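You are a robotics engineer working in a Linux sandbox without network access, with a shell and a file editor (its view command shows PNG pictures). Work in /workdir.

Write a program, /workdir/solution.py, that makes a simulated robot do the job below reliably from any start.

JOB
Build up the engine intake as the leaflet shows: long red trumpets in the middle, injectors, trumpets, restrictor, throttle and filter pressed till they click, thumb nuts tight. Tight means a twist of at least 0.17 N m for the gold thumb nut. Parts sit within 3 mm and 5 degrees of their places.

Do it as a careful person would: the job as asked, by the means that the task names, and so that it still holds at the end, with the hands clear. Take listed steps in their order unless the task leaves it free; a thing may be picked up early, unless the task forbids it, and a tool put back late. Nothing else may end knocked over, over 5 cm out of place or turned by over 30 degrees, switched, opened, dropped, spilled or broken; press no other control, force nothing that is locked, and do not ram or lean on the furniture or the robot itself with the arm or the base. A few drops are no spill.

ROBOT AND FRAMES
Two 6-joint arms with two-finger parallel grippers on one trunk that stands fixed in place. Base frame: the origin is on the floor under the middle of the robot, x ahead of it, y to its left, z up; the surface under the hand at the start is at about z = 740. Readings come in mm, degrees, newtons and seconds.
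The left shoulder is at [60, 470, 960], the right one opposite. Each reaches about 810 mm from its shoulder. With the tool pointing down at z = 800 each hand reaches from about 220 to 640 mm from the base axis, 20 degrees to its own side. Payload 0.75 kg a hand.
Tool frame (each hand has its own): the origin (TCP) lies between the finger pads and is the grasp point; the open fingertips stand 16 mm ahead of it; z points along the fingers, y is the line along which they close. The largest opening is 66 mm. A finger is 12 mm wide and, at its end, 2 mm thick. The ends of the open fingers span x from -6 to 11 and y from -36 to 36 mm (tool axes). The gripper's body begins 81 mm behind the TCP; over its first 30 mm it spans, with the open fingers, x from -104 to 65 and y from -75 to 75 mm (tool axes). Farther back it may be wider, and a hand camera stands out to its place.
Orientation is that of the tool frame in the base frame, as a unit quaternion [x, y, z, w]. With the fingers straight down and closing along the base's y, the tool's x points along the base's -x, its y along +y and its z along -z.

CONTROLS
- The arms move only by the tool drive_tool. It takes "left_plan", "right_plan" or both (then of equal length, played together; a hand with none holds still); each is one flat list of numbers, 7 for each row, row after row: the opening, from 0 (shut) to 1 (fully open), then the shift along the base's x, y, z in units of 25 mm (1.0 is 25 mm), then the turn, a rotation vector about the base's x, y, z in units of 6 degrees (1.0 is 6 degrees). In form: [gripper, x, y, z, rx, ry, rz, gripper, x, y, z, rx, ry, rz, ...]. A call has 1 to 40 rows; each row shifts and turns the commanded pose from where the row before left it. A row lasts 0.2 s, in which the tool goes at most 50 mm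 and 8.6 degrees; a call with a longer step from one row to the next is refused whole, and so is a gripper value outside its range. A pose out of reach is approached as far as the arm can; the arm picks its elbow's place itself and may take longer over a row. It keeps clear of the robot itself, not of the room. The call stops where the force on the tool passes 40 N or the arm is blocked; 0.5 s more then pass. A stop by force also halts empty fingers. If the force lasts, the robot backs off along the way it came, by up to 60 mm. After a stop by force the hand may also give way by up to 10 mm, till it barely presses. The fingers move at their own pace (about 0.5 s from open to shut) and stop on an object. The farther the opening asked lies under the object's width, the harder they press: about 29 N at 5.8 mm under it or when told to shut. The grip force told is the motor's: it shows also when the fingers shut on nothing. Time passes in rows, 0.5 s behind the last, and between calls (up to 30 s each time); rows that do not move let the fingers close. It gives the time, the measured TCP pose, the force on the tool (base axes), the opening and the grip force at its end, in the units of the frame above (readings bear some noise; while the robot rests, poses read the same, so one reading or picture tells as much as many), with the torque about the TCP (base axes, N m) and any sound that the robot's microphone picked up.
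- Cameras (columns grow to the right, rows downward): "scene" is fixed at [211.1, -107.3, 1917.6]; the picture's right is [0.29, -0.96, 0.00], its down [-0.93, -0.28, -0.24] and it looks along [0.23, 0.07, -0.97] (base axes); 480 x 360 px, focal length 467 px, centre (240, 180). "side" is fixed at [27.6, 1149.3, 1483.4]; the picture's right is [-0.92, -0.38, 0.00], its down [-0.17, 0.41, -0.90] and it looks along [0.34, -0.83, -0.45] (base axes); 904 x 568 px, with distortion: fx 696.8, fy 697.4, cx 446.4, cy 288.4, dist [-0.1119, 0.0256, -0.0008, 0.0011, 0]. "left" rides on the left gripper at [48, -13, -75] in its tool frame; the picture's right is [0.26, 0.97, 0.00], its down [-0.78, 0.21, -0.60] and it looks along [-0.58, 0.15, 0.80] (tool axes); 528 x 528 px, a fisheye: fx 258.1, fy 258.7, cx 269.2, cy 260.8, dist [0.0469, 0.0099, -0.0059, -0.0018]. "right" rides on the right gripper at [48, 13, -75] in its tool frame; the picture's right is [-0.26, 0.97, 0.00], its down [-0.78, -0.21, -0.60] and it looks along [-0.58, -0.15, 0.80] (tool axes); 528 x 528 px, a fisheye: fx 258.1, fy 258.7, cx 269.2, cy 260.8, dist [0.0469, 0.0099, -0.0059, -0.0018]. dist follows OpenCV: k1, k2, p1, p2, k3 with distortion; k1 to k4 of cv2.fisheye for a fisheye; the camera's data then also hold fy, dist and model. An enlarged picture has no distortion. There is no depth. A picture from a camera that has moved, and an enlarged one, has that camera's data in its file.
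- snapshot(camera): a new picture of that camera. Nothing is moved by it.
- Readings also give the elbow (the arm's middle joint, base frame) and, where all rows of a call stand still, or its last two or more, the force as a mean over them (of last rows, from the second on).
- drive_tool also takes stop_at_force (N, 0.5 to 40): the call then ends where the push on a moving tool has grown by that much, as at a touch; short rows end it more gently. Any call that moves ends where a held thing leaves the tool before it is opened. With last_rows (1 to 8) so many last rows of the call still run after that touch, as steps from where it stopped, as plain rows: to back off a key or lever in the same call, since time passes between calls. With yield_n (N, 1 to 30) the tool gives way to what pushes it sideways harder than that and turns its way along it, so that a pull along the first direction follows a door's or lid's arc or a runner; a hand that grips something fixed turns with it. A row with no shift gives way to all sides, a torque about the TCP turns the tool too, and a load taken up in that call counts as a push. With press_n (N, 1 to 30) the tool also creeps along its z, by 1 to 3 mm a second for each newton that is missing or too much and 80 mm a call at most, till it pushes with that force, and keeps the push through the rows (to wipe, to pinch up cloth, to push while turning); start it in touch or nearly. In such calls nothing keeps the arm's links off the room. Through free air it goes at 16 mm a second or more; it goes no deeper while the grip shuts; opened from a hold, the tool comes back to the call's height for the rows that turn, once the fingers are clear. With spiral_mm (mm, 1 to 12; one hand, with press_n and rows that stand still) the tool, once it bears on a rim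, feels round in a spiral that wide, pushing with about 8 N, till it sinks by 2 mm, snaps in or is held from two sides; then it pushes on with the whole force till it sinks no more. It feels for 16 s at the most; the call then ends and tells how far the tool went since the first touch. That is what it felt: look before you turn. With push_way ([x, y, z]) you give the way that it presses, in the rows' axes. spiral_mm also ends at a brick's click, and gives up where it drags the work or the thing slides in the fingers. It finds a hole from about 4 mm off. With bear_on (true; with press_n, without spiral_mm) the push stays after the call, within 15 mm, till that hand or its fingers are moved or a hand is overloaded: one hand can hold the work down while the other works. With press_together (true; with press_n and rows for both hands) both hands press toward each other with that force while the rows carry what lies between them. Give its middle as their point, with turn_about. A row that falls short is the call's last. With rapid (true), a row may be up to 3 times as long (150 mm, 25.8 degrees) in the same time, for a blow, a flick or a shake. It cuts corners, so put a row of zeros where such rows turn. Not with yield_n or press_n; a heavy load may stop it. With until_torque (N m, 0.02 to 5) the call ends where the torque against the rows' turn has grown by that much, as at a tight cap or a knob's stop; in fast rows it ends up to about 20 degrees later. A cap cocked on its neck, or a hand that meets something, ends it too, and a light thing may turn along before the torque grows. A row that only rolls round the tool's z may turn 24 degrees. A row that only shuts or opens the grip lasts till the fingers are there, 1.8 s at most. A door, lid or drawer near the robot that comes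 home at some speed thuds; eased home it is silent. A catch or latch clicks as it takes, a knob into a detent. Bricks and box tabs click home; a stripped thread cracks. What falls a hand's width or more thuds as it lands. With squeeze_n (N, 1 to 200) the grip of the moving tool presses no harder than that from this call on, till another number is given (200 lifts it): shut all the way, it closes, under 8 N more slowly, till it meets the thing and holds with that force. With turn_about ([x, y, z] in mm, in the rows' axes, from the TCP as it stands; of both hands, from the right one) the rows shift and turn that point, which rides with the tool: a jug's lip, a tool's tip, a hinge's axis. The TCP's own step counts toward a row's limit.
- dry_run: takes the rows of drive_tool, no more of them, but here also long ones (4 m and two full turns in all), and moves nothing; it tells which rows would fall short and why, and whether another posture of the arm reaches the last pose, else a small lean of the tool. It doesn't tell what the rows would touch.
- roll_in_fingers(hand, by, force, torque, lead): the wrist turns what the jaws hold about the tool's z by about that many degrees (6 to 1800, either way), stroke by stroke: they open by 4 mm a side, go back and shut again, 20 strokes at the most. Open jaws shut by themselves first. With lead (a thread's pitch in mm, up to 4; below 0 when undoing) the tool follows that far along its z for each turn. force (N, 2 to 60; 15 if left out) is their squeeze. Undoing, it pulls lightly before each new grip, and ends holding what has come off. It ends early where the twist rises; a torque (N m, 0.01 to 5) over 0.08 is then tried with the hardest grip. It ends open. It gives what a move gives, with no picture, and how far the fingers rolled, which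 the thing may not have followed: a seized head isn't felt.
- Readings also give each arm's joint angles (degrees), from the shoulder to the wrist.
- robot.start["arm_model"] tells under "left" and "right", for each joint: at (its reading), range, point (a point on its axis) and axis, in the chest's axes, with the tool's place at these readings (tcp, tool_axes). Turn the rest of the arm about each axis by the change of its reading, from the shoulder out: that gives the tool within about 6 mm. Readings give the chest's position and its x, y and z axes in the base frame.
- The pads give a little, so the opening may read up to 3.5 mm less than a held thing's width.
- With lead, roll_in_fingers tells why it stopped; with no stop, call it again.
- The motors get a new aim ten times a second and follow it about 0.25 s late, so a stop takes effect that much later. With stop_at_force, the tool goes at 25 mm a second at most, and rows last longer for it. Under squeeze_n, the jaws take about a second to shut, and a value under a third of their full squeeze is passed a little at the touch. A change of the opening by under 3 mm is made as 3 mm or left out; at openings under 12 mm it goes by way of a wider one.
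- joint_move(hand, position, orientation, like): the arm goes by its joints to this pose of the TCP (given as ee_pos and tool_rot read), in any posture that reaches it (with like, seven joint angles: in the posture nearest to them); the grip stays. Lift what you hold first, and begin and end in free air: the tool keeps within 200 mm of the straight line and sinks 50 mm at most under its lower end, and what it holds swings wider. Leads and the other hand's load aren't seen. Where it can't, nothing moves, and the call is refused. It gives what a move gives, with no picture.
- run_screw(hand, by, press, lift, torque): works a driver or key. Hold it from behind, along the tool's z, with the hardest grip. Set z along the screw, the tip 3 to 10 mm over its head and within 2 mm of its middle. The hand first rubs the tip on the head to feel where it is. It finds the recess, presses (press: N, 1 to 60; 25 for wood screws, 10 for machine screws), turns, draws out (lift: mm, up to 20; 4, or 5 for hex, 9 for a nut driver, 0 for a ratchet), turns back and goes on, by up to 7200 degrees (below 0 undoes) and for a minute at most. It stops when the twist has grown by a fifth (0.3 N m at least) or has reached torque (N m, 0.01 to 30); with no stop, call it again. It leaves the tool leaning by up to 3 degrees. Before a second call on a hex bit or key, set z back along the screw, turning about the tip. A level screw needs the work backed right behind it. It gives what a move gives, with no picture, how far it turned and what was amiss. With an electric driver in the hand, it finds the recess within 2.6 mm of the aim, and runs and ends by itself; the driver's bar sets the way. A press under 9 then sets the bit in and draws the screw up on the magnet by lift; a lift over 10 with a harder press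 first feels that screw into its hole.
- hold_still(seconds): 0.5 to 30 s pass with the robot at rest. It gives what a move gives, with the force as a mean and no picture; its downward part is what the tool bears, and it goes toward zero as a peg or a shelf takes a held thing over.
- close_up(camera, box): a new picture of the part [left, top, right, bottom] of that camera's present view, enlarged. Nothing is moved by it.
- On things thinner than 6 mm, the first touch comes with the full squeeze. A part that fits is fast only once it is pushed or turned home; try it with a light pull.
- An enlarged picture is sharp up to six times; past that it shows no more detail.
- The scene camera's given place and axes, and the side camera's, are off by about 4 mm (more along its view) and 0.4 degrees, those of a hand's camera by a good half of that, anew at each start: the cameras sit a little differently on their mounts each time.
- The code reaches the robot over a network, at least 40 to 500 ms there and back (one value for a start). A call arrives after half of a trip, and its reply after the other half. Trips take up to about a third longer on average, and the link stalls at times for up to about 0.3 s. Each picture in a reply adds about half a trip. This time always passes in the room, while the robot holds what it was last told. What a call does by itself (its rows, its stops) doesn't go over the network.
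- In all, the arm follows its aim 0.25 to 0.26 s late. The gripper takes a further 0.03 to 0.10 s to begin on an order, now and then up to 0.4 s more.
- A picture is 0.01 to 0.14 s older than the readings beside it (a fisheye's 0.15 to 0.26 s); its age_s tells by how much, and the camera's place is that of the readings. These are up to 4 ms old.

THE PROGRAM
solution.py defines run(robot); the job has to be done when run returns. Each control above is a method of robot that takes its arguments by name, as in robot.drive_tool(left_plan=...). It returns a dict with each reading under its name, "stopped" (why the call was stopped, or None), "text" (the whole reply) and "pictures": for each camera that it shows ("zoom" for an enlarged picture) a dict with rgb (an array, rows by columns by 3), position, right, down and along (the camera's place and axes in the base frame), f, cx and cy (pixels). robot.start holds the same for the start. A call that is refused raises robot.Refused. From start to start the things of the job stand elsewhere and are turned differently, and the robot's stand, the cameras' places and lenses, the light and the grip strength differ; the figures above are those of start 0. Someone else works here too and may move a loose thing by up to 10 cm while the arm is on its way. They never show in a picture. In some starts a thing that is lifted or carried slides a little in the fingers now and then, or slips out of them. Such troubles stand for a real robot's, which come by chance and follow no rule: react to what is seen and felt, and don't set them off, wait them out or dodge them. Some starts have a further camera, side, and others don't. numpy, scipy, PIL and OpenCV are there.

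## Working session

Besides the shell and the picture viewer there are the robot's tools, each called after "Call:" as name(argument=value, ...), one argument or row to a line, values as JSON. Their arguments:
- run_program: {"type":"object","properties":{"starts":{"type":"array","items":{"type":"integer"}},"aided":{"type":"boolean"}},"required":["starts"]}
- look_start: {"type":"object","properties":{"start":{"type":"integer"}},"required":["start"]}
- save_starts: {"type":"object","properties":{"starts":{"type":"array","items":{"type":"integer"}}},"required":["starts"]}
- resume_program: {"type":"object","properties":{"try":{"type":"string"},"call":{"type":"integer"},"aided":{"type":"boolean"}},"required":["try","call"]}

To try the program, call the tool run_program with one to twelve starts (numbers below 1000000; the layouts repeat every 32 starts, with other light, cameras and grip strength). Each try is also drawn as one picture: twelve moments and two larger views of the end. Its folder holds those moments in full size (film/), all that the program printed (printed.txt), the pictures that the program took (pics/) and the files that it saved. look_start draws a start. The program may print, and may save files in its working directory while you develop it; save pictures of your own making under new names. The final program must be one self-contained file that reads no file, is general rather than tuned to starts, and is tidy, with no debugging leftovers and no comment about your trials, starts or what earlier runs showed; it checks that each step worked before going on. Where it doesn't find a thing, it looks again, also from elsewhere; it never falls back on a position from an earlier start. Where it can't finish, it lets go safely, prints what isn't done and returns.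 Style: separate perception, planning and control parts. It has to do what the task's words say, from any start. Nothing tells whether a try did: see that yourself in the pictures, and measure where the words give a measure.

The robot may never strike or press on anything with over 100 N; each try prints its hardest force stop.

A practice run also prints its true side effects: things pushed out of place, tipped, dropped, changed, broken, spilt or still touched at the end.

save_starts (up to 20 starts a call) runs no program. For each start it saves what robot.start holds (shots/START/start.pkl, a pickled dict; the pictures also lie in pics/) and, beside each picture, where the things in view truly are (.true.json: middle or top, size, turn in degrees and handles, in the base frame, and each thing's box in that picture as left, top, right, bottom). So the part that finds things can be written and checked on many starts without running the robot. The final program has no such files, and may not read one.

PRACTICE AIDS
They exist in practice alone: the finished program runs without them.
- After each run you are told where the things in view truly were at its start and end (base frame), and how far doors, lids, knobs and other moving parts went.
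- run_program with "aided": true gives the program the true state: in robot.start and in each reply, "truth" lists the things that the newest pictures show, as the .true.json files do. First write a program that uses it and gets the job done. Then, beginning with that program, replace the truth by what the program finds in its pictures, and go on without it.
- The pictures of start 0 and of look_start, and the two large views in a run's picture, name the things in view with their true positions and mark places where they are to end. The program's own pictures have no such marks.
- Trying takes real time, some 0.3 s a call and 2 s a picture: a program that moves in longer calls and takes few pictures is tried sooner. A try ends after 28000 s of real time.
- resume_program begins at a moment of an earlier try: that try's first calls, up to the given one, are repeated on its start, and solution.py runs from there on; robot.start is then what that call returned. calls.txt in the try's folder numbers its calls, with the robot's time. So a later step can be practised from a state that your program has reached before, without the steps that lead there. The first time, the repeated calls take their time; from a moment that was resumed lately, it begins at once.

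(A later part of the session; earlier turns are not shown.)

View /workdir/tmp/mishaps_0.png

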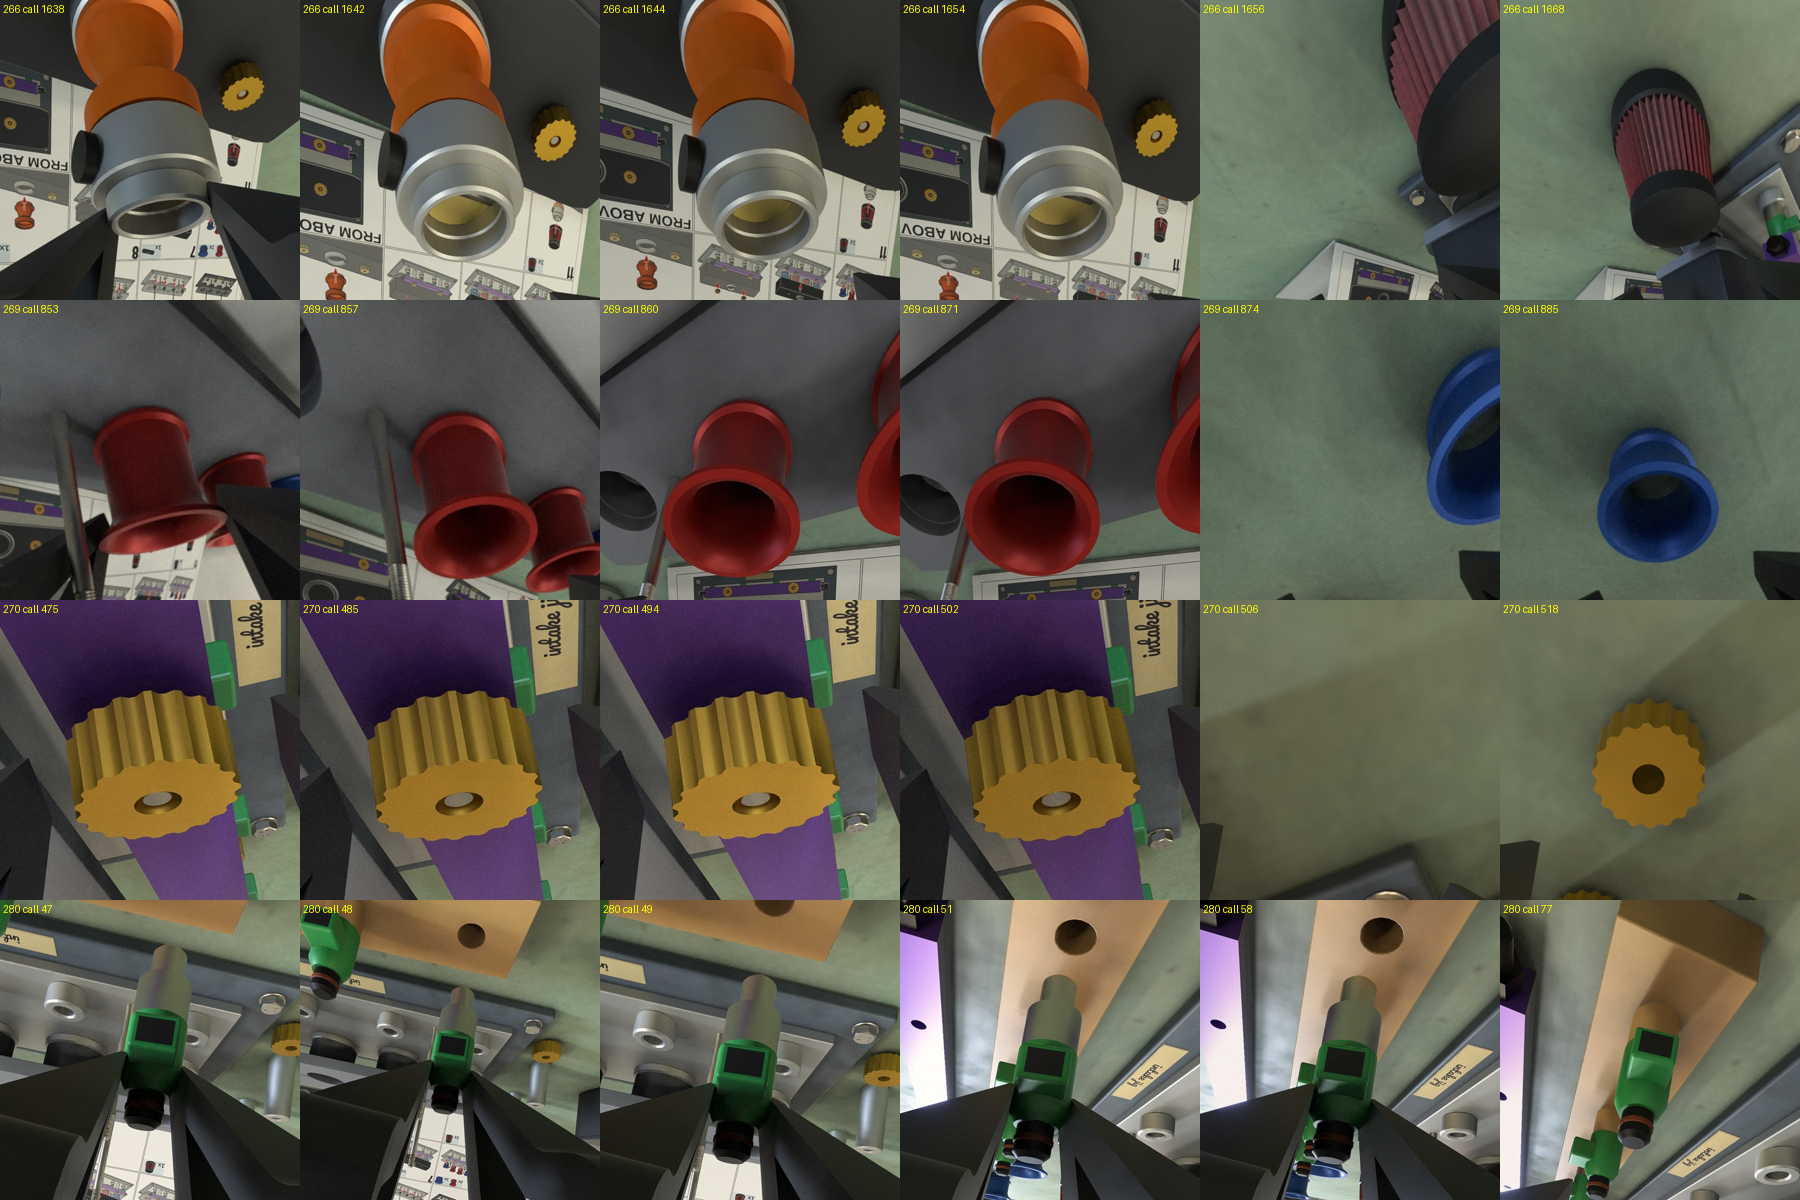

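View /workdir/tmp/mishaps_1.png

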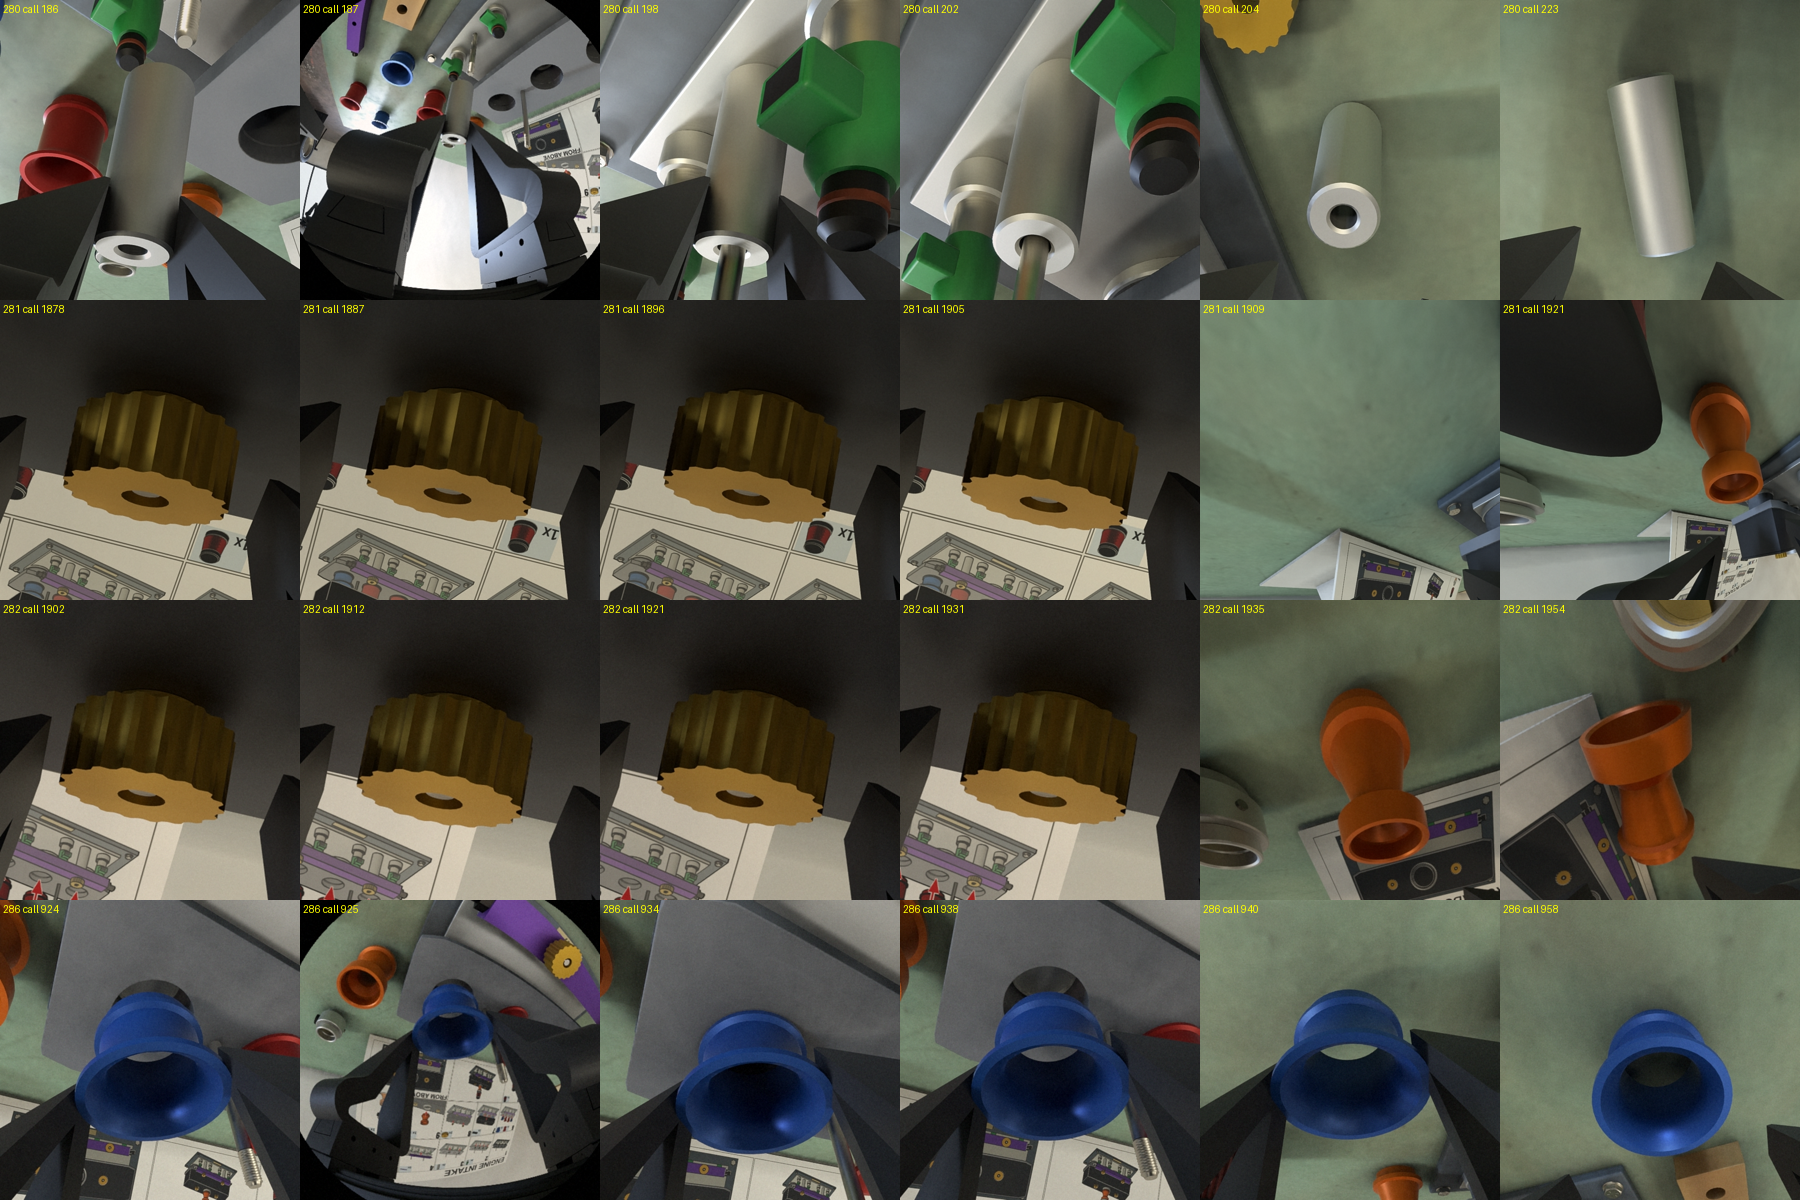

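```bash
cd /workdir && stat -c '%y %n' solution.py runs/061_start*/calls.txt runs/062_start*/calls.txt runs/061_start264/pics/000_scene.png runs/062_start280/pics/000_scene.png | sed 's/\.[0-9]* +0000//'; md5sum runs/06[12]_start*/solution.py | cut -c1-32 | sort | uniq -c
```

```text
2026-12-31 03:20:48 solution.py
1970-01-01 00:00:00 runs/061_start264/calls.txt
1970-01-01 00:00:00 runs/061_start265/calls.txt
1970-01-01 00:00:00 runs/061_start266/calls.txt
1970-01-01 00:00:00 runs/061_start267/calls.txt
1970-01-01 00:00:00 runs/061_start268/calls.txt
1970-01-01 00:00:00 runs/061_start269/calls.txt
1970-01-01 00:00:00 runs/061_start270/calls.txt
1970-01-01 00:00:00 runs/061_start271/calls.txt
1970-01-01 00:00:00 runs/062_start280/calls.txt
1970-01-01 00:00:00 runs/062_start281/calls.txt
1970-01-01 00:00:00 runs/062_start282/calls.txt
1970-01-01 00:00:00 runs/062_start283/calls.txt
1970-01-01 00:00:00 runs/062_start284/calls.txt
1970-01-01 00:00:00 runs/062_start285/calls.txt
1970-01-01 00:00:00 runs/062_start286/calls.txt
1970-01-01 00:00:00 runs/062_start287/calls.txt
1970-01-01 00:00:00 runs/061_start264/pics/000_scene.png
1970-01-01 00:00:00 runs/062_start280/pics/000_scene.png
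     16 4aa9b937c577c4811b83ff326e0aa1c3
```

```bash
cd /workdir && stat -c '%y | %z | %n' runs/061_start264 runs/061_start271 runs/062_start280 runs/062_start287 runs/062_start287/calls.txt | sed 's/\.[0-9]* +0000//g'
```

```text
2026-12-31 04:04:22 | 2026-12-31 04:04:22 | runs/061_start264
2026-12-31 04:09:10 | 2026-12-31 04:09:10 | runs/061_start271
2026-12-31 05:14:32 | 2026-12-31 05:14:32 | runs/062_start280
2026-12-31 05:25:01 | 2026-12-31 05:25:01 | runs/062_start287
1970-01-01 00:00:00 | 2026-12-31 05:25:00 | runs/062_start287/calls.txt
```

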